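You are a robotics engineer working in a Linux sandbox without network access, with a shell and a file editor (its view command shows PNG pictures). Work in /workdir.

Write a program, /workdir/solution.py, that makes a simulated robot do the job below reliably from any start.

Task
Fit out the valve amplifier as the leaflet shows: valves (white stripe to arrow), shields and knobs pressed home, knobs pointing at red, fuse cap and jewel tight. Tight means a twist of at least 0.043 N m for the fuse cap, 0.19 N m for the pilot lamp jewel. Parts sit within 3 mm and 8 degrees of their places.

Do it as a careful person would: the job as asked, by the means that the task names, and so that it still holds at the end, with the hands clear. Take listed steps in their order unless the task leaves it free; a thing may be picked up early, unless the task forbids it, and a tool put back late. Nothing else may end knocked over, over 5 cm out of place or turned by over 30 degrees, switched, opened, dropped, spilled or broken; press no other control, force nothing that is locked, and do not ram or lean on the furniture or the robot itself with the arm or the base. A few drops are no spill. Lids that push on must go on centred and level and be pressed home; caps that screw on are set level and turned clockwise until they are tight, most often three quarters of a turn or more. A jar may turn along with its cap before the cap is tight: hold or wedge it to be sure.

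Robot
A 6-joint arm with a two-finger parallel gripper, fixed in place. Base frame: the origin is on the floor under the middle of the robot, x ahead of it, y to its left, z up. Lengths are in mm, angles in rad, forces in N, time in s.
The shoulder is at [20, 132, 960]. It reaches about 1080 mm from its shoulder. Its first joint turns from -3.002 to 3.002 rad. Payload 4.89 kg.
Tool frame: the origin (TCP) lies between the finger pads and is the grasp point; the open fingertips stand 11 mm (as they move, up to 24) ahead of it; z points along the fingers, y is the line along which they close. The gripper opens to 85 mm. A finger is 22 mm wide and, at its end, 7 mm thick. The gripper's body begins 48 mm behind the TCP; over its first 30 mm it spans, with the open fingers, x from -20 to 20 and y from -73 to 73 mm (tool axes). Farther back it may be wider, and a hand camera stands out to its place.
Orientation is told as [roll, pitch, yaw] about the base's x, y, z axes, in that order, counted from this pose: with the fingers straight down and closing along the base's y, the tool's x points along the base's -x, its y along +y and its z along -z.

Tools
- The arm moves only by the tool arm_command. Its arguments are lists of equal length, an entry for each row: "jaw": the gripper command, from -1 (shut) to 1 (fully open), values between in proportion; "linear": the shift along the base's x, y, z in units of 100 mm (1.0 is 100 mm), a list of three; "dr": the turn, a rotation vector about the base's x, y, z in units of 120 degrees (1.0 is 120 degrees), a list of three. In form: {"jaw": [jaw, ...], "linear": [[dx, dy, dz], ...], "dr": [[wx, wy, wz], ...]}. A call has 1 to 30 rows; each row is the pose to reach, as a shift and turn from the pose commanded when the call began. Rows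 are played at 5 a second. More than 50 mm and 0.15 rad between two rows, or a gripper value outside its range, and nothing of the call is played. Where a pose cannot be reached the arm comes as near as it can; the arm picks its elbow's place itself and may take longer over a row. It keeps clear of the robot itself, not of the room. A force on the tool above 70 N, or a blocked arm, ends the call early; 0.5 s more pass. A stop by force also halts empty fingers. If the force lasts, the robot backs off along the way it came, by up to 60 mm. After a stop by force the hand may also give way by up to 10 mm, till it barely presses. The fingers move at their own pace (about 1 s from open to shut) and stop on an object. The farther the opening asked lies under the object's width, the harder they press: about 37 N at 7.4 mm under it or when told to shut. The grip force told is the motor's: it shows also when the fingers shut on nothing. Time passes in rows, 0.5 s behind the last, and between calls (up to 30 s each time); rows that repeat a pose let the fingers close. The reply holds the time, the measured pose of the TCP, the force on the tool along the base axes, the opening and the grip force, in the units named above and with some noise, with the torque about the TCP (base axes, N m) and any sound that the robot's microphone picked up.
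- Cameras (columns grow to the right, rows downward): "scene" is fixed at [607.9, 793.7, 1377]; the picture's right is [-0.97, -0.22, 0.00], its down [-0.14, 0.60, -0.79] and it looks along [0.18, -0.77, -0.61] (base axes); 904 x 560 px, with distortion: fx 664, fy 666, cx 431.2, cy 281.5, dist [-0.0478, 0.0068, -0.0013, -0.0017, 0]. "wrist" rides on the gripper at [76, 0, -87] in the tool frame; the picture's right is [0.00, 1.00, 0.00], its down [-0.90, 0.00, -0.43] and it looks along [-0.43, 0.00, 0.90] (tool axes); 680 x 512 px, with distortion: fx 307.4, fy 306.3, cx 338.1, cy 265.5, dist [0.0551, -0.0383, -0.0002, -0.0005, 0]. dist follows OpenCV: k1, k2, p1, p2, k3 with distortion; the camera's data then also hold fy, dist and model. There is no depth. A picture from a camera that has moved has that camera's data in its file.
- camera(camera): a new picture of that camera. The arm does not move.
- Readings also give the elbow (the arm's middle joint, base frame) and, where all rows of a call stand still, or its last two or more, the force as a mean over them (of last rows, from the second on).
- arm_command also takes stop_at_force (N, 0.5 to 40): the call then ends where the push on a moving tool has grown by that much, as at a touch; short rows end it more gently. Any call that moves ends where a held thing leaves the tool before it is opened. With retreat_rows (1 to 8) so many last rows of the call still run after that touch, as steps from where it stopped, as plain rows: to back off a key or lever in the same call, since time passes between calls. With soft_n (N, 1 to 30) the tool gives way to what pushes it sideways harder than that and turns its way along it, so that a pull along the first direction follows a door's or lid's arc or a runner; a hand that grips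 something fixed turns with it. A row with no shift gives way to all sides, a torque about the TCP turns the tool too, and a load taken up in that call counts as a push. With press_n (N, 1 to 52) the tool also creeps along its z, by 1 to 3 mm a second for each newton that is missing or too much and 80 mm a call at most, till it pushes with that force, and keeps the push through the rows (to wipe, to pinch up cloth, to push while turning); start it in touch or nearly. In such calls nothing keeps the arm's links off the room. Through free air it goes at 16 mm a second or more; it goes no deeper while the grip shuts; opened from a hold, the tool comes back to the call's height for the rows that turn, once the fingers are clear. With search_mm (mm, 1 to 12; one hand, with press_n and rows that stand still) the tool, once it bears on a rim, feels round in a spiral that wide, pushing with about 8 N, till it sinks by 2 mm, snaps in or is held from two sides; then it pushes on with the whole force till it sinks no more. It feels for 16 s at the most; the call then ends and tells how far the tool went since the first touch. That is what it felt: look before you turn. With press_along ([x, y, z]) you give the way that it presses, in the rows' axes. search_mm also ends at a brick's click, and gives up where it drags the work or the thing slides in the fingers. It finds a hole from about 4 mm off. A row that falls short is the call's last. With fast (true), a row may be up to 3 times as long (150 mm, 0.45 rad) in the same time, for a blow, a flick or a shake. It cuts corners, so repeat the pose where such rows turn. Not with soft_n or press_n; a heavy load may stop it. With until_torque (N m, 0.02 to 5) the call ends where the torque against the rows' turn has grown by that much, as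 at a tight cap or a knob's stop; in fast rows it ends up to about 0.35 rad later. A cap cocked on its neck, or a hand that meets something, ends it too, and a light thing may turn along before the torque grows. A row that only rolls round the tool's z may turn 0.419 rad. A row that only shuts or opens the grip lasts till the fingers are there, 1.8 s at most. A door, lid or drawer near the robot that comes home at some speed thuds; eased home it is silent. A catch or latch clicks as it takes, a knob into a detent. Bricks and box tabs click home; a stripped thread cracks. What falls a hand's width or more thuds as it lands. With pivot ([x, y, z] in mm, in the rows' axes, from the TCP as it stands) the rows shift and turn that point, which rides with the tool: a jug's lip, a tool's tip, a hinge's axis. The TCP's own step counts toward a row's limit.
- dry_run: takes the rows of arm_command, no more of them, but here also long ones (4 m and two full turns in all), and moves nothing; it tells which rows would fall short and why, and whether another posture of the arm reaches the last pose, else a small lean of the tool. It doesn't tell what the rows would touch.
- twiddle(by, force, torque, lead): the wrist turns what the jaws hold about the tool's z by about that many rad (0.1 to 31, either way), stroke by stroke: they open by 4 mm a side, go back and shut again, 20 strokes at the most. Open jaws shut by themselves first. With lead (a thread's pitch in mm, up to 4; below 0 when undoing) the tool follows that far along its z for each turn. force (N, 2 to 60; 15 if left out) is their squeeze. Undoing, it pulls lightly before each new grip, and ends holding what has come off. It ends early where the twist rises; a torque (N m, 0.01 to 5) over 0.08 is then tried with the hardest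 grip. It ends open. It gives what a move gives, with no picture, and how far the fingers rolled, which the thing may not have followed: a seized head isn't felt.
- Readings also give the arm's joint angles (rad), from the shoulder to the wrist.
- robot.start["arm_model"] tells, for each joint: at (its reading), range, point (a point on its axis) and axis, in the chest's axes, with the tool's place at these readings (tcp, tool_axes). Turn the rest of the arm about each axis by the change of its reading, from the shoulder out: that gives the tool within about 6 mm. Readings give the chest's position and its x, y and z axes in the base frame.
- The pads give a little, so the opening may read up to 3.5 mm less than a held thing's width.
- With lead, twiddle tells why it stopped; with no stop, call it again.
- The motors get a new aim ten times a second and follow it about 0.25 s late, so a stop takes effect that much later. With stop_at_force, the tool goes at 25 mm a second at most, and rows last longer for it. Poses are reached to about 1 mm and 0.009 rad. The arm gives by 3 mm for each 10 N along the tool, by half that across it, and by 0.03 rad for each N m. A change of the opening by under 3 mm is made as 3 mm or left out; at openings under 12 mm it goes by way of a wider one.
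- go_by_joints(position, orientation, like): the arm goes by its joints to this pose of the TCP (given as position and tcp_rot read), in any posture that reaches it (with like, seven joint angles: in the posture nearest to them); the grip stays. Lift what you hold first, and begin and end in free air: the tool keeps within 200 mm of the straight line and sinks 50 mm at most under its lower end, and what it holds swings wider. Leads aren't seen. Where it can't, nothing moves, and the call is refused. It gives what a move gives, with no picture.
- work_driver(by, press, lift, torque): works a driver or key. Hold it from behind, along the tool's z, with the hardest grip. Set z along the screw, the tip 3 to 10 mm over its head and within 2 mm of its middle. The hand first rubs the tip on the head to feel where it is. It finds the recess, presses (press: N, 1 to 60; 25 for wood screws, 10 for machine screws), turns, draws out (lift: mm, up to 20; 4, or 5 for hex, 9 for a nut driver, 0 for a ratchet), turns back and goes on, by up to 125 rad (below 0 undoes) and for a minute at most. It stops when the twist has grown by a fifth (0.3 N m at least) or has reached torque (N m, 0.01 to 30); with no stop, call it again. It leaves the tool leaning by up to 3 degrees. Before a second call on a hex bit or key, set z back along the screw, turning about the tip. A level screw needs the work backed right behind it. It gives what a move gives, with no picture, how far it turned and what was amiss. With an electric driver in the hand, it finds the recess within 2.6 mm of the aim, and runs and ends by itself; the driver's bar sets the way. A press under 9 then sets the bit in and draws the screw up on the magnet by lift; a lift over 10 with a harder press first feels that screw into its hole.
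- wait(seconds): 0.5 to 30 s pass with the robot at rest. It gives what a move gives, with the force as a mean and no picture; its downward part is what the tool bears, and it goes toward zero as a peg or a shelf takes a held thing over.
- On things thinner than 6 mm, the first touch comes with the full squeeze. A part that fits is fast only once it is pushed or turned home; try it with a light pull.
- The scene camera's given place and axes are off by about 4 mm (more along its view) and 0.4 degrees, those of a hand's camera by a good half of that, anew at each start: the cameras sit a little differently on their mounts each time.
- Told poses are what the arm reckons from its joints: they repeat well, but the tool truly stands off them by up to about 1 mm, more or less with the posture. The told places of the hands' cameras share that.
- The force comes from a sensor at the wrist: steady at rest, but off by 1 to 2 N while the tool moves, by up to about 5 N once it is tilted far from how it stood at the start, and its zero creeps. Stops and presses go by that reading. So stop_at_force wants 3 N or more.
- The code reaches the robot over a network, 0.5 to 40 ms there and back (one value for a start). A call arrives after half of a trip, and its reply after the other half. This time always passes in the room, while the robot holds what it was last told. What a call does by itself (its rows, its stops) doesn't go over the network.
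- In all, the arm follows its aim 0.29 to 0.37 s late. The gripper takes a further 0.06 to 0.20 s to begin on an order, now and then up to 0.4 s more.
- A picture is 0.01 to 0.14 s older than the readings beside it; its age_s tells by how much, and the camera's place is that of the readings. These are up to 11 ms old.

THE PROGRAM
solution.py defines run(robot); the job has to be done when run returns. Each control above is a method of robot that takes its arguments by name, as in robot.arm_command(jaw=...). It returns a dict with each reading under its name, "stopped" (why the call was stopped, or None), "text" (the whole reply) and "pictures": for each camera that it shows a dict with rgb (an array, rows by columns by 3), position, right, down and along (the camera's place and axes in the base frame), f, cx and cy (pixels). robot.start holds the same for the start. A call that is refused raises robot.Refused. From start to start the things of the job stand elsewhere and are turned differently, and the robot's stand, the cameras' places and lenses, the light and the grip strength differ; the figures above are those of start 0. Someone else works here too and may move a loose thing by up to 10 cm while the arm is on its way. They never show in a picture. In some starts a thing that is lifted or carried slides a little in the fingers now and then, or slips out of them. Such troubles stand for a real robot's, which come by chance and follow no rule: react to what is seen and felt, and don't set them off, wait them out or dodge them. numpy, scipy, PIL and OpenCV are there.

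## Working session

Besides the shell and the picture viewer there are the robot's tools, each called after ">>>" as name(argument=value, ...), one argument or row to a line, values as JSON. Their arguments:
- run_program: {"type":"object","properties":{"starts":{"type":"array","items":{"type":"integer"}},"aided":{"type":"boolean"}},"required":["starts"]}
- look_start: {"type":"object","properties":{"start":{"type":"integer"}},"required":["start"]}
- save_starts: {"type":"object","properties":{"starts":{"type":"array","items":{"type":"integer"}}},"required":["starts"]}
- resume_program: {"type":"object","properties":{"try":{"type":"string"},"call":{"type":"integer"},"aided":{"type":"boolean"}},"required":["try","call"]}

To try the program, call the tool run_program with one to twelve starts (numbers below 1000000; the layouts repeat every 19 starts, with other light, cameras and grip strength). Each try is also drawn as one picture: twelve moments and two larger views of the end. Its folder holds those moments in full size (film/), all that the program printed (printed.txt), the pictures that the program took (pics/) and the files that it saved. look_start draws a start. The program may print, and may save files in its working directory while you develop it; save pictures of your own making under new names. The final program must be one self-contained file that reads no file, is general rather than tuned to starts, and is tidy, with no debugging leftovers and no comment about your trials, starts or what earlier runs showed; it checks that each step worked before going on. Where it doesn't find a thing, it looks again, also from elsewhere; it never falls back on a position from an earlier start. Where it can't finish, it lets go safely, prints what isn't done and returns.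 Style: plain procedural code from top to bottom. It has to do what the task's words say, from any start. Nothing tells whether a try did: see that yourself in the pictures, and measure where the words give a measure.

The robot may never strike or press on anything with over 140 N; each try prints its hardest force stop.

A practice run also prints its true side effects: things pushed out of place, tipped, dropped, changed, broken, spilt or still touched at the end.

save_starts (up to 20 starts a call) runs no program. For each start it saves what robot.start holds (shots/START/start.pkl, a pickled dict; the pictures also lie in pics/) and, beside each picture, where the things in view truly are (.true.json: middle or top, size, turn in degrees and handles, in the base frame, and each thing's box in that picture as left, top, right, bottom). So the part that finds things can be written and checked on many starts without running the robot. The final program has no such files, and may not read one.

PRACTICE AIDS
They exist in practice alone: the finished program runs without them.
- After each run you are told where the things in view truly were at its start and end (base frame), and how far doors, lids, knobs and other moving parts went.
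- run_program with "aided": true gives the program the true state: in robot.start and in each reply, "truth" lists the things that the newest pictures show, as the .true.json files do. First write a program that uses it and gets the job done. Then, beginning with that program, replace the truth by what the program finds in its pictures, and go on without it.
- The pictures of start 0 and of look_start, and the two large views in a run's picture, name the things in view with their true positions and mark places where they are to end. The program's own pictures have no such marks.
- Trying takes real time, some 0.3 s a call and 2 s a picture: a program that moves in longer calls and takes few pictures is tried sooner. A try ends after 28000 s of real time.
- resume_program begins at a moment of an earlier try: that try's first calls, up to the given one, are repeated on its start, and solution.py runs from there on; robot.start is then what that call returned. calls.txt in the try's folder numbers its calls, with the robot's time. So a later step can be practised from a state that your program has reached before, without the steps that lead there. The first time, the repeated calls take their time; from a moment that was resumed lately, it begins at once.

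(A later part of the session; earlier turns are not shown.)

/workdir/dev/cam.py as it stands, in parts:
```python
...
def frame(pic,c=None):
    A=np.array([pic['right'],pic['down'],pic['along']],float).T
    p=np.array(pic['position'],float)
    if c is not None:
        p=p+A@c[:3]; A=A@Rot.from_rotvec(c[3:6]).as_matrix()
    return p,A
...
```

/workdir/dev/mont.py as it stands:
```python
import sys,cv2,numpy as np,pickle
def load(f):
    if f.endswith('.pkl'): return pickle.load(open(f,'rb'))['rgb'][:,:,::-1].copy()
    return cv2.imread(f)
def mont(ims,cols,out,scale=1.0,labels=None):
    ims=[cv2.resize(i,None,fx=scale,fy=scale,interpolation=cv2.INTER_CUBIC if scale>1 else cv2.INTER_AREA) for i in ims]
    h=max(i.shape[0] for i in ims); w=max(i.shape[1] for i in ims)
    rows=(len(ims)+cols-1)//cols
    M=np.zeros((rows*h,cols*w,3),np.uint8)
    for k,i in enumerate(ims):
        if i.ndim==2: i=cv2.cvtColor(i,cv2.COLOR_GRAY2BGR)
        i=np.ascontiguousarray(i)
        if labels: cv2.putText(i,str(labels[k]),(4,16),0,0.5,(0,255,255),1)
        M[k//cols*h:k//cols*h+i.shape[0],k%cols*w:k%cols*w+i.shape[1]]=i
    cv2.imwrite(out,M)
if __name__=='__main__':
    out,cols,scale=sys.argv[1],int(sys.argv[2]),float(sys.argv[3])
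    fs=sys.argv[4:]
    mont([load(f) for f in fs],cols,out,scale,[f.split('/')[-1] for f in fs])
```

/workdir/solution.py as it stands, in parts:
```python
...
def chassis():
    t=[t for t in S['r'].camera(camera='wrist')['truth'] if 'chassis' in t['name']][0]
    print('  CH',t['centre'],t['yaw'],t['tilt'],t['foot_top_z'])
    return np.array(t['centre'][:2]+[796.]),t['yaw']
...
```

```bash
mkdir -p /workdir/src && cd /workdir && cat > src/a_head.py <<'E'
"""Fits out the valve amplifier in the order of its leaflet.

Lengths are in mm, angles in rad, forces in N. Poses are 4 x 4 matrices in the robot's base frame.
A part's own frame stands at its foot with z along its axis; a valve's stripe lies towards -y and a
knob points towards +y. The chassis frame lies in the middle of the deck, with the controls at -y.
"""
from types import SimpleNamespace as Record

import cv2
import numpy as np
from scipy import ndimage
from scipy.optimize import least_squares
from scipy.spatial.transform import Rotation

# ---------------------------------------------------------------- the things of the job

BENCH = 740.0
DECK = BENCH + 56
BLOCK_TOP = BENCH + 20
BLOCK_HOLES = (-120, -60, 0, 60, 120)
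PINS = 13.5
VALVES = ("preamp valve", "power valve", "rectifier valve")

# outline: (height, radius) from the foot up.  width: between the pads.  hold: height at which the tool's
# axis crosses the part's.  low: lowest height for the fingertips.  entry: height above home at which the part
# rests once it has found its hole.  rise: height above home at which it hangs free.  push: force that seats it.
KINDS = {
    "preamp valve": Record(outline=[(0, 15.75), (18, 15.75), (18.1, 14), (46, 14), (52, 10), (54.5, 3)],
                           width=28, hold=35, low=20, entry=11.5, rise=27, push=27),
    "power valve": Record(outline=[(0, 15.75), (18, 15.75), (18.1, 14.75), (64, 14.75), (70, 10), (72.5, 3)],
                          width=29.5, hold=44, low=26, entry=11.5, rise=27, push=27),
    "rectifier valve": Record(outline=[(0, 15.75), (18, 15.75), (18.1, 14.75), (50, 19.5), (70, 14), (80, 13), (88, 4)],
                              width=38, hold=50, low=33, entry=11.5, rise=27, push=27),
    "shield": Record(outline=[(0, 20), (60, 20), (66, 17.5)], width=40, hold=46, low=28, entry=12, rise=64, push=25),
    "fuse": Record(outline=[(0, 3.15), (32, 3.15)], width=6.3, hold=27, low=21, entry=16, rise=34, push=0),
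    "jewel": Record(outline=[(0, 9.75), (9, 9.75), (14, 7), (17, 2)], width=19.5, hold=6, low=1.5, entry=4, rise=16, push=0),
    "fuse cap": Record(outline=[(0, 9.5), (16, 9.5)], width=19, hold=10, low=2.5, entry=5, rise=18, push=0),
    "knob": Record(outline=[(0, 13), (16, 13)], width=14.4, hold=11, low=4.5, entry=8, rise=18, push=22),
}

# The leaflet's steps: what goes in, and where its foot ends in the chassis frame.
STEPS = (
    ("preamp valve", (-145, 0, 3)), ("preamp valve", (-75, 0, 3)),
    ("shield", (-145, 0, 0)), ("shield", (-75, 0, 0)),
    ("power valve", (-5, 0, 3)), ("power valve", (60, 0, 3)),
    ("rectifier valve", (135, 0, 3)),
    ("fuse", (135, -60, -10)), ("fuse cap", (135, -60, 12)), ("jewel", (65, -60, 2)),
    ("knob", (-140, -60, 3)), ("knob", (-75, -60, 3)), ("knob", (-10, -60, 3)),
)
TIGHT = {"fuse cap": 0.043, "jewel": 0.19}

# ---------------------------------------------------------------- geometry

UP = np.array([0.0, 0.0, 1.0])
FINGERS_DOWN = np.diag([-1.0, 1.0, -1.0, 1.0])
FIRST_JOINT = np.array([60.0, 0.0, 960.0])


def shift(x, y, z):
    pose = np.eye(4)
    pose[:3, 3] = x, y, z
    return pose


def turn(x, y, z):
    pose = np.eye(4)
    pose[:3, :3] = cv2.Rodrigues(np.array([x, y, z], float))[0]
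    return pose


def raised(pose, by):
    return shift(0, 0, by) @ pose


def inverse(pose):
    return np.linalg.inv(pose)


def placed(pose, points):
    return np.asarray(points, float) @ pose[:3, :3].T + pose[:3, 3]


def nudged(pose, by):
    """The pose shifted by by[:3] and turned about its own origin by by[3:], both in base axes."""
    result = turn(*by[3:]) @ pose
    result[:3, 3] = pose[:3, 3] + by[:3]
    return result


def difference(start, end):
    """The nudge that takes start to end."""
    return np.r_[end[:3, 3] - start[:3, 3], Rotation.from_matrix(end[:3, :3] @ start[:3, :3].T).as_rotvec()]


def length(vector):
    return np.linalg.norm(vector, axis=-1)


def unit(vector):
    return vector / np.maximum(length(vector), 1e-9)[..., None]


def wrapped(angle):
    return (angle + np.pi) % (2 * np.pi) - np.pi


def heading(vector):
    return np.arctan2(vector[1], vector[0])


def outward(point):
    """The level direction from the robot to a point."""
    return unit((point - FIRST_JOINT) * (1, 1, 0))


def swing(axis):
    """The shortest rotation vector that takes the vertical to this axis."""
    return unit(np.cross(UP, axis)) * np.arccos(np.clip(axis[2], -1, 1))


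def ring(radius, height, count):
    angles = np.arange(count) * 2 * np.pi / count
    return np.c_[radius * np.cos(angles), radius * np.sin(angles), np.full(count, float(height))]


def lattice(xs, ys, zs):
    return np.stack(np.meshgrid(xs, ys, zs, indexing="ij"), -1).reshape(-1, 3).astype(float)


E
cat > src/b_room.py <<'E'
# ---------------------------------------------------------------- reach and clearance

def arm_posture(tool):
    """Reach to spare, the last joint's angle, and points along the wrist's links."""
    along = tool[:3, 2]
    wrist = tool[:3, 3] - 242 * along
    x, y, _ = wrist - FIRST_JOINT
    first = np.arctan2(y, x) - np.arcsin(min(134 / np.hypot(x, y), 1))
    side = np.array([-np.sin(first), np.cos(first), 0])
    link = unit(np.cross(side, along))
    forearm = wrist + 100 * link - 134 * side
    stretch = length(forearm - FIRST_JOINT)
    roll = np.arctan2(-link @ tool[:3, 1], link @ tool[:3, 0])
    return Record(spare=min(817 - stretch, stretch - 260), roll=roll,
                  links=np.array([wrist, wrist + 100 * link, forearm + 67 * side, forearm]))


def fingertip(width):
    """How far the fingertips stand ahead of the TCP at this opening."""
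    return np.interp(width, (30, 40, 60, 85), (24, 22.3, 18.6, 11))


def hand_boxes(width):
    """The half of the hand at +y as rounded boxes in the tool frame: middles, half sizes and radii."""
    tip, pad = fingertip(width), width / 2
    knuckle = 62 + width / 8
    boxes = np.array([
        (-11, 11, pad, pad + 8, tip - 20, tip, 0),
        (-11, 11, pad, pad + 15, tip - 38, tip - 20, 0),
        (-14, 14, pad, pad + 31, -80, tip - 38, 0),
        (-20, 20, 0, pad + 25, -80, tip - 45, 0),
        (-14, 14, 0, knuckle, -95, tip - 68, 0),
        (-30, 30, 0, 40, -100, -72, 0),
        (0, 0, 0, 0, -240, -105, 41),
        (-55, -38, 0, 20, -122, -84, 0),
        (30, 100, 0, 15, -122, -80, 0)], float)
    return (boxes[:, 1:6:2] + boxes[:, 0:6:2]) / 2, (boxes[:, 1:6:2] - boxes[:, 0:6:2]) / 2, boxes[:, 6]


def clearance(points, tool, width, load=None):
    """The gap, up to 30 mm, between the points and the hand, its wrist and the part that it carries."""
    middles, halves, radii = hand_boxes(width)
    local = placed(inverse(tool), points)
    local[:, 1] = np.abs(local[:, 1])
    near = local[(np.abs(local[:, 0] - 22) < 108) & (local[:, 1] < 103) & (local[:, 2] < 54)]
    gaps = [30.0, np.min(length(np.maximum(np.abs(near[:, None] - middles) - halves, 0)) - radii, initial=30)]
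    slope = tool[2, :3] * (1, 0, 1) - np.abs(tool[2, :3]) * (0, 1, 0)
    above_bench = tool[2, 3] + middles @ slope - halves @ np.abs(slope) - radii - BENCH
    gaps += [above_bench[1:].min(), 12 * above_bench[0]]
    for link in arm_posture(tool).links:
        high = points[points[:, 2] > link[2] - 92]
        gaps += [np.min(length(high - link), initial=92) - 62, link[2] - 62 - BENCH]
    if load is not None:
        outline = np.array(KINDS[load.kind].outline)
        local = placed(load.grasp @ inverse(tool), points)
        below = np.maximum(-PINS * (load.kind in VALVES) - local[:, 2], local[:, 2] - outline[-1, 0])
        beside = length(local[:, :2]) - outline[:, 1].max()
        gaps.append(np.hypot(np.maximum(below, 0), np.maximum(beside, 0)).min())
    return min(gaps)


def box_points(x0, x1, y0, y1, z0, z1):
    """Points on the top and the sides of a box."""
    points = lattice(*(np.linspace(a, b, int((b - a) / 7) + 2) for a, b in ((x0, x1), (y0, y1), (z0, z1))))
    return points[np.isin(points[:, 0], (x0, x1)) | np.isin(points[:, 1], (y0, y1)) | (points[:, 2] == z1)]


def round_points(outline):
    """Points on the top and the side of a turned shape."""
    heights, radii = np.transpose(outline)
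    levels = np.linspace(heights[0], heights[-1], int(np.ptp(heights) / 6) + 2)
    return np.vstack([ring(np.interp(z, heights, radii), z, 16) for z in levels] + [ring(radii[-1] / 2, heights[-1], 6)])


def chassis_points():
    posts = [(-110, 68, 16, 50), (-145, 0, 17.5, 9), (-75, 0, 17.5, 9), (135, -60, 5, 9), (65, -60, 3, 9),
             (-140, -60, 1, 12), (-75, -60, 1, 12), (-10, -60, 1, 12)]
    return np.vstack([box_points(-180, 180, -95, 95, -56, -9), box_points(72, 158, 44, 92, 0, 66),
                      box_points(-54, 14, 44, 92, 0, 52)]
                     + [round_points([(0, radius), (top, radius)]) + (x, y, 0) for x, y, radius, top in posts]
                     + [lattice(np.linspace(-180, 180, 70), (-95, 95), 0), lattice((-180, 180), np.linspace(-95, 95, 38), 0)])


def obstacles(job, but=None):
    """Points on everything that stands on the bench."""
    clouds = [job.clutter, placed(job.chassis, chassis_points())]
    if job.block is not None:
        clouds.append(placed(job.block, box_points(-150, 150, -26, 26, -20, 0)))
    if job.fuse_block is not None:
        clouds.append(placed(job.fuse_block, round_points([(-16, 28), (0, 28)])))
    for part in job.loose:
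        if part is not but:
            clouds.append(placed(part.pose, round_points(KINDS[part.kind].outline)))
    for kind, place in job.fitted:
        clouds.append(placed(job.chassis, round_points(KINDS[kind].outline) + place))
    return np.vstack(clouds)


# ---------------------------------------------------------------- choosing a grasp

GRASP_TURNS = np.radians(np.arange(0, 360, 10))
UPRIGHT_TILTS = np.radians([0, 5, -5, 10, -10, 14, -14, 18, -18, 21, -21, 24, -24, 27, -27, 30, -30])
SIDE_TILTS = np.radians([45, -45, 35, -35, 55, -55, 25, -25, 15, -15, 65, -65])
OPEN_BY = 14


def grasp_pose(kind, about, tilt, upright):
    """The tool's pose in the part's frame: turned about the part's axis, then tilted about the closing line."""
    shape = KINDS[kind]
    depth = (shape.hold - shape.low - 11 * abs(np.sin(tilt))) / np.cos(tilt) if upright else 6
    return (shift(0, 0, shape.hold) @ turn(0, 0, about) @ turn(0, tilt, 0) @ FINGERS_DOWN
            @ shift(0, 0, depth - fingertip(shape.width)))


def backed_off(tool, by):
    """The tool drawn back as nearly upward as the plane of its pads allows."""
    return shift(*(by * unit(UP - tool[2, 1] * tool[:3, 1]))) @ tool


def pose_cost(points, tool, width, rise):
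    """How awkward it is to work at this pose and up to rise above it; infinite where it can't be done."""
    low, high = arm_posture(tool), arm_posture(raised(tool, rise))
    spare = min(low.spare, high.spare)
    if spare < 4 or abs(low.roll) > 2.95:
        return np.inf
    gap = clearance(points, tool, width)
    if gap < 3:
        return np.inf
    return (max(0, 1 - spare / 25) * 2) ** 2 + (max(0, 1 - gap / 14) * 3) ** 2 + max(0, abs(low.roll) - 2.5) * 4 + abs(low.roll) / 20


def plan_grasp(job, part, goals, keyed, tilts, stroke=0):
    """The best way to take a part to one of the goals, or None.

    Unless it is keyed, the part may arrive turned about its axis. The hand has to be free to turn with it there
    by stroke steps either way."""
    shape, points, best = KINDS[part.kind], obstacles(job, part), None
    upright = part.pose[2, 2] > 0.97
    for tilt in tilts:
        grasps = [grasp_pose(part.kind, about, tilt, upright) for about in GRASP_TURNS]
        start = np.full(len(grasps), 4 * abs(abs(tilt) - tilts[0]))
        if best is not None and start[0] >= best.cost:
            continue
        if part.kind == "knob" and upright:
            start[np.abs(np.cos(GRASP_TURNS)) > 0.01] = np.inf
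        if part.kind in VALVES and keyed:
            start += np.maximum(np.abs(wrapped(GRASP_TURNS - np.pi / 2)) - 0.3, 0) ** 2 * 5
        for i in np.flatnonzero(np.isfinite(start)):
            start[i] += pose_cost(points, part.pose @ grasps[i], shape.width + OPEN_BY, 25) + 8 * abs((part.pose @ grasps[i])[2, 1])
        for goal in goals if np.isfinite(start).any() else ():
            end = np.array([pose_cost(points, goal @ grasp, shape.width + 9, shape.rise) if np.isfinite(cost) or not keyed else np.inf
                            for grasp, cost in zip(grasps, start)])
            end = np.mean([np.roll(end, k) for k in range(-stroke, stroke + 1)], axis=0)
            i, j = [np.argmin(start + end)] * 2 if keyed else (np.argmin(start), np.argmin(end))
            if start[i] + end[j] < (np.inf if best is None else best.cost):
                best = Record(cost=start[i] + end[j], grasp=grasps[i], goal=goal @ grasps[j] @ inverse(grasps[i]))
    return best


E
cat > dev/truthlib.py <<'E'
TRUE_KIND={'mains fuse':'fuse','preamp valve':'preamp valve','power valve':'power valve','rectifier valve':'rectifier valve','valve shield':'shield','fuse cap':'fuse cap','pilot lamp jewel':'jewel','pointer knob':'knob'}
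E
python3 - <<'E'
import json,pickle
for s in (3,12,1):
    T=json.load(open(f'/workdir/shots/{s}/pics/000_scene.true.json'))
    T=T['things'] if isinstance(T,dict) else T
    for t in T:
        if t.get('tilt',0)>5: print(s,t)
print([t for t in T if t['name'] in ('pointer knob','preamp valve')][1:3])
for s in range(19):
    st=pickle.load(open(f'/workdir/shots/{s}/start.pkl','rb'))
    print(s,st['chest position'],st['position'],st['tcp_rot'],st['joint angles'][-1],st['pictures']['scene']['position'])
E
```

```text
3 {'name': 'preamp valve', 'centre': [772.0, -175.0, 773.0], 'size': [32.0, 32.0, 68.0], 'yaw': -76.0, 'tilt': 29, 'foot_top_z': [733.0, 814.0], 'box': [385, 374, 423, 419]}
3 {'name': 'power valve', 'centre': [821.0, -70.0, 755.0], 'size': [32.0, 32.0, 86.0], 'yaw': -38.0, 'tilt': 91, 'foot_top_z': [732.0, 778.0], 'box': [396, 448, 429, 520]}
12 {'name': 'preamp valve', 'centre': [663.0, 203.0, 765.0], 'size': [32.0, 32.0, 68.0], 'yaw': -99.0, 'tilt': 55, 'foot_top_z': [730.0, 800.0], 'box': [446, 324, 482, 365]}
12 {'name': 'power valve', 'centre': [619.0, 554.0, 755.0], 'size': [32.0, 32.0, 86.0], 'yaw': 171.0, 'tilt': 91, 'foot_top_z': [736.0, 775.0], 'box': [293, 224, 323, 260]}
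12 {'name': 'rectifier valve', 'centre': [671.0, 343.0, 782.0], 'size': [39.0, 39.0, 102.0], 'yaw': -26.0, 'tilt': 37, 'foot_top_z': [727.0, 838.0], 'box': [387, 253, 428, 301]}
1 {'name': 'power valve', 'centre': [817.0, 496.0, 755.0], 'size': [32.0, 32.0, 86.0], 'yaw': 130.0, 'tilt': 91, 'foot_top_z': [736.0, 775.0], 'box': [224, 449, 288, 475]}
[{'name': 'preamp valve', 'centre': [792.0, 142.0, 781.0], 'size': [32.0, 32.0, 68.0], 'yaw': -123.0, 'tilt': 0, 'foot_top_z': [746.0, 815.0], 'box': [435, 295, 455, 330]}, {'name': 'pointer knob', 'centre': [701.0, 436.0, 748.0], 'size': [21.0, 30.0, 16.0], 'yaw': -48.0, 'tilt': 0, 'foot_top_z': [740.0, 756.0], 'box': [336, 481, 359, 500]}]
0 [0.1, 0.1, 960.0] [463.0, 263.0, 1041.0] [0.0, 0.0, 0.0] 0.297 [ 607.9  793.7 1377. ]
1 [-0.1, 0.1, 960.1] [272.6, 363.4, 1079.3] [0.0, -0.002, 0.0] 0.717 [ 304.4  700.3 1625.7]
2 [0.0, -0.0, 960.0] [535.0, 70.7, 1067.5] [0.002, 0.0, -0.004] -0.133 [ 502.8  688.3 1446.5]
3 [0.1, -0.1, 959.9] [417.5, -273.4, 1114.8] [0.0, 0.0, 0.001] -0.956 [1028.5  316.5 1354.1]
4 [-0.1, -0.1, 960.1] [306.7, 393.6, 1054.7] [0.0, 0.0, 0.0] 0.717 [ 211.3  758.5 1432.4]
5 [-0.1, 0.0, 960.1] [540.4, -253.8, 1056.4] [-0.002, 0.0, 0.0] -0.735 [ 612.4  389.2 1589.4]
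6 [0.1, 0.1, 960.0] [260.4, 420.8, 1083.8] [0.0, 0.0, 0.0] 0.834 [ 581.1  961.5 1550.4]
7 [-0.0, -0.1, 959.9] [461.5, 250.2, 1084.4] [0.0, -0.002, 0.003] 0.267 [ 521.8  807.5 1556.2]
8 [-0.1, -0.1, 960.1] [143.9, -490.0, 1013.1] [-0.002, 0.0, 0.0] -1.676 [1004.6  129.2 1422. ]
9 [-0.1, 0.1, 960.0] [383.7, 231.9, 1084.9] [0.0, -0.002, 0.0] 0.279 [ 404.2  778.1 1340.5]
10 [-0.2, 0.2, 959.9] [421.3, 171.0, 1055.9] [0.0, 0.0, 0.0] 0.099 [ 655.8  876.2 1527.5]
11 [0.2, -0.1, 959.9] [500.6, -112.7, 1018.2] [-0.003, 0.002, 0.002] -0.55 [ 589.2 -317.9 1637.6]
12 [-0.1, 0.1, 960.0] [295.4, 401.8, 1056.0] [0.0, 0.002, 0.002] 0.747 [ 218.3 -238.1 1507.6]
13 [-0.3, 0.1, 960.0] [246.6, 380.7, 1075.7] [0.0, -0.002, 0.002] 0.792 [ 305.3  757.7 1591.6]
14 [0.1, -0.0, 960.0] [559.6, -35.8, 1051.5] [0.0, 0.0, 0.0] -0.342 [ 583.7  922.5 1523.6]
15 [0.1, -0.0, 960.1] [602.5, -138.0, 1011.8] [0.0, 0.0, 0.0] -0.492 [ 277.2 1101.  1643. ]
16 [0.1, -0.3, 960.0] [405.5, 427.6, 1115.1] [0.0, 0.0, 0.0] 0.646 [ 700.6  978.1 1418.8]
17 [-0.2, 0.0, 960.0] [514.7, 20.3, 1117.7] [0.0, -0.002, -0.002] -0.253 [ 437.3  845.2 1476.9]
18 [-0.0, 0.0, 960.1] [525.1, 196.4, 1107.7] [0.002, 0.0, 0.0] 0.131 [ 350.1  736.  1345. ]
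```

```bash
cd /workdir && export OMP_NUM_THREADS=1 && cat > dev/truthlib.py <<'E'
TRUE_KIND={'mains fuse':'fuse','preamp valve':'preamp valve','power valve':'power valve','rectifier valve':'rectifier valve','valve shield':'shield','fuse cap':'fuse cap','pilot lamp jewel':'jewel','pointer knob':'knob'}
def true_pose(t):
    k=TRUE_KIND.get(t['name']); c=np.array(t['centre'],float); yaw=np.radians(t['yaw'])
    if t['name']=='amplifier chassis': return shift(c[0],c[1],DECK)@turn(0,0,yaw)
    if t['name']=='valve block': return shift(c[0],c[1],BLOCK_TOP)@turn(0,0,yaw)
    if t['name']=='fuse block': return shift(c[0],c[1],BENCH+16)@turn(0,0,yaw)
    if k is None: return None
    top=KINDS[k].outline[-1][0]; mid=(top-PINS*(k in VALVES))/2
    return shift(*c)@turn(0,0,yaw)@turn(np.radians(t.get('tilt',0))*(t.get('tilt',0)>8),0,0)@shift(0,-2.7*(k=='knob'),-mid)
def true_world(job,T):
    job.loose=[]; job.block=job.fuse_block=None; job.clutter=np.zeros((0,3))
    for t in T:
        P=true_pose(t)
        if t['name']=='amplifier chassis': job.chassis=P
        elif t['name']=='valve block': job.block=P
        elif t['name']=='fuse block': job.fuse_block=P
        elif P is not None: job.loose.append(Record(kind=TRUE_KIND[t['name']],pose=P))
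    job.loose=[p for p in job.loose if not any(k==p.kind and length(placed(job.chassis,pl)-p.pose[:3,3])<8 for k,pl in job.fitted)]
    if job.block is None:
        V=sorted([p.pose[:3,3] for p in job.loose if p.kind in VALVES and abs(p.pose[2,3]-760)<2 and p.pose[2,2]>.99 and p.kind=='power valve'],key=lambda v:v[1])
        if V: job.block=shift(V[0][0],V[0][1]+60,BLOCK_TOP)@turn(0,0,-np.pi/2)
E
cat > dev/lib.py <<'E'
import glob,json,pickle,sys,time
sys.path.insert(0,'/workdir/dev')
from mont import mont
for _f in sorted(glob.glob('/workdir/src/[a-y]_*.py'))+['/workdir/dev/truthlib.py']: exec(compile(open(_f).read(),_f,'exec'))
np.set_printoptions(suppress=True,precision=2,linewidth=200)
def shot_truth(s):
    T=json.load(open(f'/workdir/shots/{s%19}/pics/000_scene.true.json')); return T['things'] if isinstance(T,dict) else T
def L(f): return pickle.load(open(f,'rb'))
E
cat > dev/t1.py <<'E'
from lib import *
for s in (0,1,6,7,9,10,11,13,14,16,17):
    job=Record(fitted=[]); true_world(job,shot_truth(s)); job.loose=[]
    C=job.chassis.copy()
    for d in (0,15,30,45):
        job.chassis=C@shift(0,-d*np.sign(C[:3,1]@outward(C[:3,3])),0); out=[]; job.fitted=[]; ok=True
        for kind,place in STEPS:
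            pts=obstacles(job); sh=KINDS[kind]; best=(np.inf,0,0,0,0)
            for tilt in UPRIGHT_TILTS:
                if 4*abs(tilt)>best[0]: break
                G=[job.chassis@shift(*place)@grasp_pose(kind,a,tilt,True) for a in GRASP_TURNS]
                c=np.array([pose_cost(pts,g,sh.width+9,sh.rise) if kind!='knob' or abs(np.cos(a))<.01 else np.inf for g,a in zip(G,GRASP_TURNS)])+4*abs(tilt)
                if kind in TIGHT: c=np.mean([np.roll(c,k) for k in range(-2,3)],0)
                if kind in VALVES: c+=np.maximum(np.abs(wrapped(GRASP_TURNS - np.pi / 2)) - 0.3, 0) ** 2 * 5
                i=np.argmin(c)
                if c[i]<best[0]: best=(c[i],np.degrees(tilt),i*10,clearance(pts,G[i],sh.width+9),arm_posture(raised(G[i],sh.rise)).spare)
            out.append('%s %.1f/%d/g%d/r%d'%(kind[:2]+kind[-1],best[0],round(best[1]),best[3],best[4]) if best[0]>1.2 else '.')
            ok&=best[0]<3
            job.fitted.append((kind,place))
        print(s,d,' '.join(out))
        if ok: break
E
cd dev && time python3 t1.py
```

```text
0 0 . . . . . . . fue 4.8/-14/g4/r51 . . . . .
0 15 . . . . . . . fue 4.8/-14/g4/r65 . . . . .
0 30 . . . . . . . fue 4.8/-14/g4/r78 . . . . .
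0 45 . . . . . . . fue 4.8/-14/g4/r92 . . . . .
1 0 . . shd 1.8/-14/g10/r19 shd 1.3/-10/g10/r23 . . . fue 4.7/-18/g5/r174 . . . . .
1 15 . . shd 1.5/-14/g10/r31 shd 1.3/-10/g10/r37 . . . fue 4.7/-18/g5/r189 . . . . .
1 30 . . . . . . . fue 4.7/-18/g5/r204 . . . . .
1 45 . . . . . . . fue 4.7/-18/g5/r219 . . . . .
6 0 . . shd 1.7/-14/g10/r20 shd 1.3/-10/g10/r24 . . . fue 4.7/-18/g5/r174 . . . . .
6 15 . . shd 1.5/-14/g10/r32 shd 1.3/-10/g10/r38 . . . fue 4.7/-18/g5/r189 . . . . .
6 30 . . . . . . . fue 4.7/-18/g5/r204 . . . . .
6 45 . . . . . . . fue 4.7/-18/g5/r219 . . . . .
7 0 . . . . poe 1.3/5/g13/r28 poe 1.4/14/g13/r42 ree 2.0/14/g10/r22 fue inf/0/g0/r0 fup inf/0/g0/r0 jel 4.8/-14/g7/r10 knb 1.2/-10/g10/r24 knb 1.5/-10/g10/r18 knb 1.5/-14/g10/r25
7 15 . . . . . poe 1.3/5/g15/r26 ree 1.3/10/g12/r23 fue 5.7/-18/g5/r13 fup inf/0/g0/r0 jel 3.2/-14/g7/r25 knb 1.2/-10/g10/r39 . knb 1.2/-10/g10/r22
7 30 . . . . . . . fue 4.9/-18/g5/r27 fup 3.5/-14/g10/r15 jel 1.7/-10/g10/r22 . . knb 1.2/-10/g10/r37
7 45 . . . . . . . fue 4.8/-14/g4/r28 fup 2.1/-14/g10/r26 jel 1.6/-10/g10/r36 . . .
9 0 . . . . . . . fue 4.8/-14/g4/r47 . . . . .
9 15 . . . . . . . fue 4.8/-14/g4/r61 . . . . .
9 30 . . . . . . . fue 4.8/-14/g4/r75 . . . . .
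9 45 . . . . . . . fue 4.8/-14/g4/r89 . . . . .
10 0 . pre 1.8/10/g15/r22 shd 1.2/-10/g10/r23 shd 1.5/-14/g10/r28 poe 1.7/14/g13/r24 poe 1.8/18/g15/r21 ree 3.0/21/g11/r24 fue inf/0/g0/r0 fup inf/0/g0/r0 jel inf/0/g0/r0 knb 6.8/-18/g3/r13 knb 7.3/-18/g3/r10 knb 6.5/-21/g4/r15
10 15 . pre 1.4/5/g11/r20 . shd 1.3/-10/g10/r23 poe 1.6/10/g11/r25 poe 1.4/14/g13/r23 ree 2.6/18/g13/r27 fue inf/0/g0/r0 fup inf/0/g0/r0 jel inf/0/g0/r0 knb 4.0/-14/g7/r11 knb 4.5/-14/g7/r8 knb 3.5/-18/g7/r17
10 30 . pre 1.3/5/g11/r35 . . poe 1.4/5/g13/r20 poe 1.4/14/g13/r38 ree 2.2/14/g10/r21 fue inf/0/g0/r0 fup inf/0/g0/r0 jel inf/0/g0/r0 knb 2.8/-14/g7/r26 knb 2.8/-14/g7/r23 knb 2.0/-14/g10/r15
10 45 . . . . . poe 1.4/5/g15/r20 ree 1.5/10/g12/r21 fue 6.1/-18/g5/r11 fup inf/0/g0/r0 jel 3.6/-14/g7/r18 knb 1.2/-10/g10/r23 knb 1.3/-10/g10/r20 knb 1.5/-14/g10/r30
11 0 . . . shd 1.5/-10/g10/r19 poe 1.6/18/g13/r24 poe 2.2/27/g11/r26 ree 3.8/30/g11/r17 fue inf/0/g0/r0 fup inf/0/g0/r0 jel inf/0/g0/r0 knb 1.6/-10/g10/r17 knb 3.5/-14/g7/r14 knb 5.6/-18/g7/r5
11 15 . . . . poe 1.3/14/g13/r28 poe 2.2/24/g11/r31 ree 3.1/27/g12/r20 fue inf/0/g0/r0 fup inf/0/g0/r0 jel inf/0/g0/r0 knb 1.2/-10/g10/r31 knb 2.4/-10/g10/r11 knb 3.4/-18/g7/r19
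11 30 . . . . poe 1.3/10/g11/r31 poe 1.8/21/g14/r23 ree 2.7/24/g12/r23 fue inf/0/g0/r0 fup inf/0/g0/r0 jel inf/0/g0/r0 . knb 1.2/-10/g10/r25 knb 1.9/-14/g10/r17
11 45 . . . . . poe 1.4/14/g13/r21 ree 2.3/21/g11/r16 fue inf/0/g0/r0 fup inf/0/g0/r0 jel inf/0/g0/r0 . . knb 1.5/-14/g10/r30
13 0 . . shd 1.5/-14/g10/r24 shd 1.3/-10/g10/r33 . . . fue 4.7/-18/g5/r201 . . . . .
13 15 . . shd 1.4/-10/g10/r19 . . . . fue 4.7/-18/g5/r216 . . . . .
13 30 . . shd 1.2/-10/g10/r30 . . . . fue 4.7/-18/g5/r231 . . . . .
13 45 . . . . . . . fue 4.7/-18/g5/r246 . . . . .
14 0 . . . . . . . fue 5.0/-18/g5/r20 fup 5.6/-18/g6/r22 jel 1.9/-10/g10/r19 . . knb 1.2/-10/g10/r38
14 15 . . . . . . . fue 4.8/-14/g4/r23 fup 2.5/-14/g10/r20 jel 1.6/-10/g10/r33 . . .
14 30 . . . . . . . fue 4.8/-14/g4/r35 fup 1.8/-10/g10/r17 . . . .
14 45 . . . . . . . fue 4.8/-14/g4/r49 . . . . .
16 0 pre 1.5/-21/g15/r28 . shd 2.0/-21/g10/r22 shd 1.8/-18/g10/r34 . poe 1.3/-14/g13/r57 . fue 4.7/-18/g5/r150 . . . . .
16 15 pre 1.3/-18/g15/r30 . shd 1.8/-18/g10/r24 shd 1.5/-14/g10/r31 . poe 1.3/-14/g13/r72 . fue 4.7/-18/g5/r165 . . . . .
16 30 . . shd 1.6/-14/g10/r20 shd 1.3/-10/g10/r26 . . . fue 4.7/-18/g5/r180 . . . . .
16 45 . . shd 1.5/-14/g10/r32 . . . . fue 4.7/-18/g5/r195 . . . . .
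17 0 . . . . . . . fue 4.8/-14/g4/r26 fup 2.3/-14/g10/r23 . . . .
17 15 . . . . . . . fue 4.8/-14/g4/r39 fup 1.5/-10/g10/r21 . . . .
17 30 . . . . . . . fue 4.8/-14/g4/r52 . . . . .
17 45 . . . . . . . fue 4.8/-14/g4/r65 . . . . .
real	0m41.773s
user	0m41.006s
sys	0m0.744s
```

```bash
cd /workdir && export OMP_NUM_THREADS=1 && sed -i 's/("fuse", (135, -60, -10))/("fuse", (135, -60, -2))/; s/hold=27, low=21, entry=16, rise=34/hold=27, low=21, entry=7, rise=25/' src/a_head.py && cat > src/c_motion.py <<'E'
# ---------------------------------------------------------------- moving the arm

TRAVEL_HEIGHT = 945.0


def measured(job):
    pose = shift(*job.reply["position"])
    pose[:3, :3] = Rotation.from_euler("xyz", job.reply["tcp_rot"]).as_matrix()
    return pose @ FINGERS_DOWN


def play(job, poses, widths=None, **options):
    """Plays the poses as rows. Tells whether all of them were played."""
    widths = [job.width] * len(poses) if widths is None else widths
    for first in range(0, len(poses), 21):
        rows = np.array([difference(job.aim, pose) for pose in poses[first:first + 21]])
        last = first + len(rows) - 1
        job.reply = job.robot.arm_command(
            jaw=[float(width) / 42.5 - 1 for width in widths[first:last + 1]], linear=(rows[:, :3] / 100).tolist(),
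            dr=(rows[:, 3:] / np.radians(120)).tolist(), **options)
        job.heard += job.reply["text"]
        job.aim, job.width = poses[last], widths[last]
        error = difference(job.aim, measured(job))
        cut_short = job.reply["stopped"] or "out of reach" in job.reply["text"]
        drifted = length(job.reply["force"]) < 6 and (length(error[:3]) > 1 or length(error[3:]) > 0.01)
        if cut_short or drifted or "press_n" in options:
            job.aim = measured(job)
        if cut_short:
            return False
    return True


def line(start, end, step=40.0):
    """Evenly spaced poses from start (left out) to end."""
    whole = difference(start, end)
    count = int(max(length(whole[:3]) / step, length(whole[3:]) / 0.13)) + 1
    return [nudged(start, whole * k / count) for k in range(1, count + 1)]


def move(job, pose, step=40.0, **options):
    return play(job, line(job.aim, pose, step) + [pose], **options)


def set_fingers(job, width):
    play(job, [job.aim], [width])


def within_reach(tool):
    """The pose, leant outward and drawn in by as little as lets the arm reach it."""
    out = outward(tool[:3, 3])
    for _ in range(100):
        if arm_posture(tool).spare >= 3:
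            break
        tool = nudged(tool, np.r_[-0.5 * out, 0.005 * np.cross(out, UP)])
    return tool


def crossing(start, end):
    """Poses from start to end that turn the way round which the last joint allows."""
    leans = [swing(-pose[:3, 2]) for pose in (start, end)]
    first, last = (heading((turn(*-lean) @ pose @ FINGERS_DOWN)[:, 0]) for lean, pose in zip(leans, (start, end)))
    step, lean, short = end[:3, 3] - start[:3, 3], leans[1] - leans[0], wrapped(last - first)
    ways = []
    for roll in (short, short - np.copysign(2 * np.pi, short)):
        count = int(max(length(step) / 40, (length(lean) + abs(roll)) / 0.125)) + 1
        ways.append([within_reach(shift(*(start[:3, 3] + s * step)) @ turn(*(leans[0] + s * lean))
                                  @ turn(0, 0, first + s * roll) @ FINGERS_DOWN) for s in np.linspace(0, 1, count + 1)])
    return min(ways, key=lambda way: np.abs(np.diff([arm_posture(pose).roll for pose in way])).sum())


def travel(job, goal, width=None):
    """Goes up, across and down to a pose, no higher than it takes to keep well clear of everything."""
    points = obstacles(job, job.held)
    width = job.width if width is None else width
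    span = KINDS[job.held.kind].width if job.held else max(width, job.width)
    lowest = max(job.aim[2, 3], goal[2, 3])
    for height in np.arange(lowest, max(lowest, 1010) + 1, 15):
        way = crossing(raised(job.aim, height - job.aim[2, 3]), raised(goal, height - goal[2, 3]))
        if all(clearance(points, pose, span, job.held) > 18 for a, b in zip(way, way[1:]) for pose in [a] + line(a, b, 22)):
            break
    lift = line(job.aim, way[0], 25)
    poses = lift + [pose for a, b in zip([way[0]] + way, way + [way[-1]]) for pose in line(a, b, 48)]
    poses = [within_reach(pose) for pose in poses + line(way[-1], goal, 25) + [goal]]
    return play(job, poses, [job.width] * len(lift) + [width] * (len(poses) - len(lift)))


E
cat > src/s_skills.py <<'E'
# ---------------------------------------------------------------- taking and letting go

def holds(job, part):
    return -4.5 < job.reply["opening"] - KINDS[part.kind].width < 4.5


def take(job, part, grasp):
    """Looks at the part once more from just above, and picks it up."""
    shape = KINDS[part.kind]
    above = max(shape.outline[-1][0] - shape.low + 10, 45)
    if not travel(job, backed_off(part.pose @ grasp, above), shape.width + OPEN_BY) or not look_closely(job, part):
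        return False
    tool = part.pose @ grasp
    move(job, within_reach(backed_off(tool, above - 5)))
    if not play(job, [within_reach(pose) for pose in line(job.aim, tool, 10)] + [tool], stop_at_force=8):
        if length(difference(job.aim, tool)[:3]) > 3:
            move(job, within_reach(backed_off(job.aim, above)))
            return False
    set_fingers(job, 0)
    if not holds(job, part):
        set_fingers(job, shape.width + OPEN_BY)
        move(job, within_reach(backed_off(job.aim, above)))
        return False
    part.grasp, job.held = grasp, part
    job.loose = [other for other in job.loose if other is not part]
    move(job, raised(job.aim, 22), step=8)
    return holds(job, part)


def let_go(job):
    """Opens the fingers a little and draws them up off the part."""
    part, job.held = job.held, None
    shape = KINDS[part.kind]
    part.pose = measured(job) @ inverse(part.grasp)
    set_fingers(job, shape.width + 9)
    clear = backed_off(job.aim, shape.outline[-1][0] - shape.low + 8)
    play(job, [within_reach(pose) for pose in line(job.aim, clear, 15)])


def height_over(job, goal):
    """How far the foot of the part in the hand is above its goal."""
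    return (measured(job) @ inverse(job.held.grasp))[2, 3] - goal[2, 3]


def press(job, force, rows, **options):
    play(job, [job.aim] * rows, press_n=force, press_along=[0, 0, -1], **options)


def feel_into(job, goal, entry):
    """Lowers the part in the hand onto its goal till it bears, and feels for the hole if it stands too high."""
    tool = goal @ job.held.grasp
    move(job, within_reach(raised(tool, job.aim[2, 3] - tool[2, 3] - 2)))
    move(job, raised(tool, -1), step=4, stop_at_force=5)
    if height_over(job, goal) > entry and holds(job, job.held):
        press(job, 8, 8)
        if height_over(job, goal) > entry:
            press(job, 10, 6, search_mm=3)
        press(job, 1, 4)
    return height_over(job, goal) <= entry and holds(job, job.held)


# ---------------------------------------------------------------- fitting

def press_home(job, goal):
    """Presses the part in the hand down till it snaps in."""
    for extra in (0, 8):
        if "snap" not in job.heard:
            press(job, KINDS[job.held.kind].push + extra, 14)
            press(job, 1, 6)
    return "snap" in job.heard


def stroke_range(job, axis):
    """How far the hand may turn back and forth about an upright axis from where it is."""
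    points, width, ends = obstacles(job, job.held), KINDS[job.held.kind].width + 9, []
    limit = max(pose_cost(points, job.aim, width, 0) + 1.5, 3)
    for sense in (1, -1):
        angle = 0.0
        while abs(angle) < 1.0:
            cost = pose_cost(points, axis @ turn(0, 0, angle + 0.1 * sense) @ inverse(axis) @ job.aim, width, 0)
            if cost == np.inf or cost > limit and abs(angle) > 0.25:
                break
            angle += 0.1 * sense
        ends.append(angle)
    return ends


def screw_tight(job, goal):
    """Turns the part in the hand clockwise, stroke by stroke, till it is tight."""
    kind = job.held.kind
    axis, start, wide = shift(*goal[:3, 3]), job.aim, KINDS[kind].width + 9
    back, forth = stroke_range(job, axis)
    arc = [axis @ turn(0, 0, angle) @ inverse(axis) @ start for angle in np.arange(back, forth - 0.01, -0.1)]
    at, turned = int(round(back / 0.1)), 0.0
    while turned < 20 and len(arc) > 2:
        sunk = [raised(pose, -min(turned / (2 * np.pi), 2)) for pose in arc]
        if not play(job, sunk[at:], until_torque=TIGHT[kind] + 0.08):
            return confirm_tight(job, axis)
        turned += 0.1 * (len(arc) - 1 - at)
        at = 0
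        play(job, sunk[::-1] + sunk[:1] * 2, [wide] * (len(arc) + 1) + [0])
        if not holds(job, job.held):
            break
    return False


def confirm_tight(job, axis):
    for k in range(5):
        move(job, axis @ turn(0, 0, -0.05) @ inverse(axis) @ job.aim)
    return True


def fit(job, kind, place):
    """One attempt to fetch a part of this kind and fit it at its place."""
    keyed = kind in VALVES or kind == "knob"
    plans = [(plan_grasp(job, part, [job.chassis @ shift(*place)], keyed, UPRIGHT_TILTS, 2 * (kind in TIGHT)), part)
             for part in job.loose if part.kind == kind and part.pose[2, 2] > 0.97]
    plans = [(plan, part) for plan, part in plans if plan]
    if not plans:
        return False
    plan, part = min(plans, key=lambda pair: pair[0].cost)
    seat = inverse(job.chassis) @ plan.goal
    done = (take(job, part, plan.grasp)
            and travel(job, raised(plan.goal @ part.grasp, KINDS[kind].rise))
            and look_at_held(job))
    if done:
        job.heard = ""
        goal = job.chassis @ seat
        done = feel_into(job, goal, KINDS[kind].entry)
    if done and kind in TIGHT:
        done = screw_tight(job, goal)
    elif done and KINDS[kind].push:
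        done = press_home(job, goal)
    if job.held:
        let_go(job)
    return done


E
cat > dev/stub.py <<'E'
import pickle, time
def picture(job, camera="wrist", tag=''):
    r=job.robot.camera(camera=camera)
    pic=dict(r['pictures'][camera]); pic['tool']=measured(job); pic['truth']=r.get('truth'); pic['opening']=job.reply['opening']
    pic['held']=(job.held.kind,job.held.grasp) if job.held else None
    pic['rgb']=cv2.imencode('.png',pic['rgb'])[1]
    pickle.dump(pic,open(f's{job.n:03d}{tag}.pkl','wb')); job.n+=1
    return r['truth']
def view_pose(job, position, roll=0.0, lean=0.0):
    across = job.chassis[:3,1]*np.sign(job.chassis[:3,1]@outward(job.chassis[:3,3]))
    position=np.array(position,float); out=outward(position)
    position-=out*max(0,out@(position-FIRST_JOINT)-850)
    return within_reach(shift(*position)@turn(0,0,heading(across)+roll)@turn(0,-lean,0)@FINGERS_DOWN)
def survey(job, first=False):
    T=picture(job,'scene','scene')
    if first:
        true_world(job,T)
        c=job.chassis[:3,3]*(1,1,0); a=job.chassis[:3,1]*np.sign(job.chassis[:3,1]@outward(c)); t=np.cross(UP,a)
        views=[(c-260*a+260*t+1000*UP,0,0),(c-340*a+940*UP,0,0.3),(c-260*a-260*t+1000*UP,0,0),(c-90*a-260*t+1000*UP,0,0),(c-90*a+1000*UP,0,0),(c-90*a+260*t+1000*UP,0,0),
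               (c-40*a+60*t+940*UP,-2.0,0),(c-40*a+40*t+920*UP,-1.0,0),(c-60*a+920*UP,0,0),(c-40*a-40*t+920*UP,1.0,0),(c-40*a-60*t+940*UP,2.0,0)]
        for p,roll,lean in views:
            travel(job,view_pose(job,p,roll,lean),85)
            for u in picture(job,tag='survey'):
                if not any(u['name']==v['name'] and length(np.subtract(u['centre'],v['centre']))<8 for v in T): T.append(u); log('NEW',brief(u))
    old=job.block,job.fuse_block
    true_world(job,T)
    if not first: job.block,job.fuse_block=old
def brief(t): return f"{t['name']} {t['centre']} y{t['yaw']} t{t.get('tilt')}"
def nearest_true(T,kind,p):
    c=[(length(true_pose(t)[:3,3]-p),i) for i,t in enumerate(T) if TRUE_KIND.get(t['name'])==kind]
    return (T[min(c)[1]],min(c)[0]) if c else (None,999)
def look_closely(job,part):
    t,d=nearest_true(picture(job,tag='close'),part.kind,part.pose[:3,3])
    if d>3: print('MOVED',part.kind,np.round(part.pose[:3,3]),t and brief(t),'t',job.reply['t'])
    if d>10: return False
    part.pose=true_pose(t); return True
def look_at_held(job):
    part=job.held; P=measured(job)@inverse(part.grasp); T=picture(job,tag='held')
    t,d=nearest_true(T,part.kind,P[:3,3])
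    for u in T:
        if u['name']=='amplifier chassis':
            job.yaws.append(u['yaw'])
    if d>25: print('LOST',part.kind,t and brief(t),'t',job.reply['t']); return False
    e=difference(P,true_pose(t)); log('INHAND',part.kind,np.round(e[:3]@measured(job)[:3,:3],1),np.round(np.degrees(e[3:])),brief(t))
    if d>1.8 or t['tilt']>2 or abs(e[5])>.06:
        print('SLID',part.kind,np.round(e[:3]@measured(job)[:3,:3],1),np.round(np.degrees(e[3:])),t['tilt'],'t',job.reply['t'])
        part.grasp=inverse(true_pose(t))@measured(job)
    return True
def log(*a): print(*a,file=LOG,flush=True)
_play=play
def play(job,poses,widths=None,**o):
    import inspect
    ok=_play(job,poses,widths,**o); r=job.reply
    skip=('t:','position','tcp_rot','force:','torque:','opening','gripper_force','joint','elbow','chest')
    who='<'.join([f.function for f in inspect.stack(0)[1:3]])
    e=difference(poses[-1],measured(job))
    log(r['t'],who,len(poses),{k:v for k,v in o.items() if k!='press_along'} or '',r['position'],'e',np.round(e[:3],1).tolist(),round(float(length(e[3:])),3),'F',r['force'],'Tz',r['torque'][2],'op',r['opening'],' | '.join(l[:60] for l in r['text'].split('\n') if not l.startswith(skip)))
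    return ok
def run(robot):
    global LOG; LOG=open('log.txt','w')
    job=Record(robot=robot,reply=robot.start,width=85,held=None,fitted=[],heard='',n=0,yaws=[]); job.aim=measured(job)
    survey(job,True); res=''
    for kind,place in STEPS:
        log('=====',kind,place)
        if kind=='shield' and ('preamp valve',(place[0],0,3)) not in job.fitted: res+='-'; continue
        n=job.n; ok=fit(job,kind,place)
        if ok: job.fitted.append((kind,place))
        elif job.n>n or 'left the tool' in job.heard:
            travel(job,within_reach(raised(job.aim,980-job.aim[2,3]))); picture(job,tag='after'); survey(job); job.heard=''
            log('AFTER',[ (p.kind,np.round(p.pose[:3,3]).tolist(),round(p.pose[2,2],2)) for p in job.loose if p.kind==kind])
        res+='Y' if ok else 'N' if job.n>n else '-'
    travel(job,view_pose(job,job.chassis[:3,3]+(-100,0,180))); picture(job,tag='end'); picture(job,'scene','scene')
    print(res,job.reply['t'])
E
cat src/[a-y]_*.py dev/truthlib.py dev/stub.py > solution.py && python3 -c "import solution" && df -h /workdir | tail -1
```

```text
/dev/vda        252G  1.8G   80G   3% /
```

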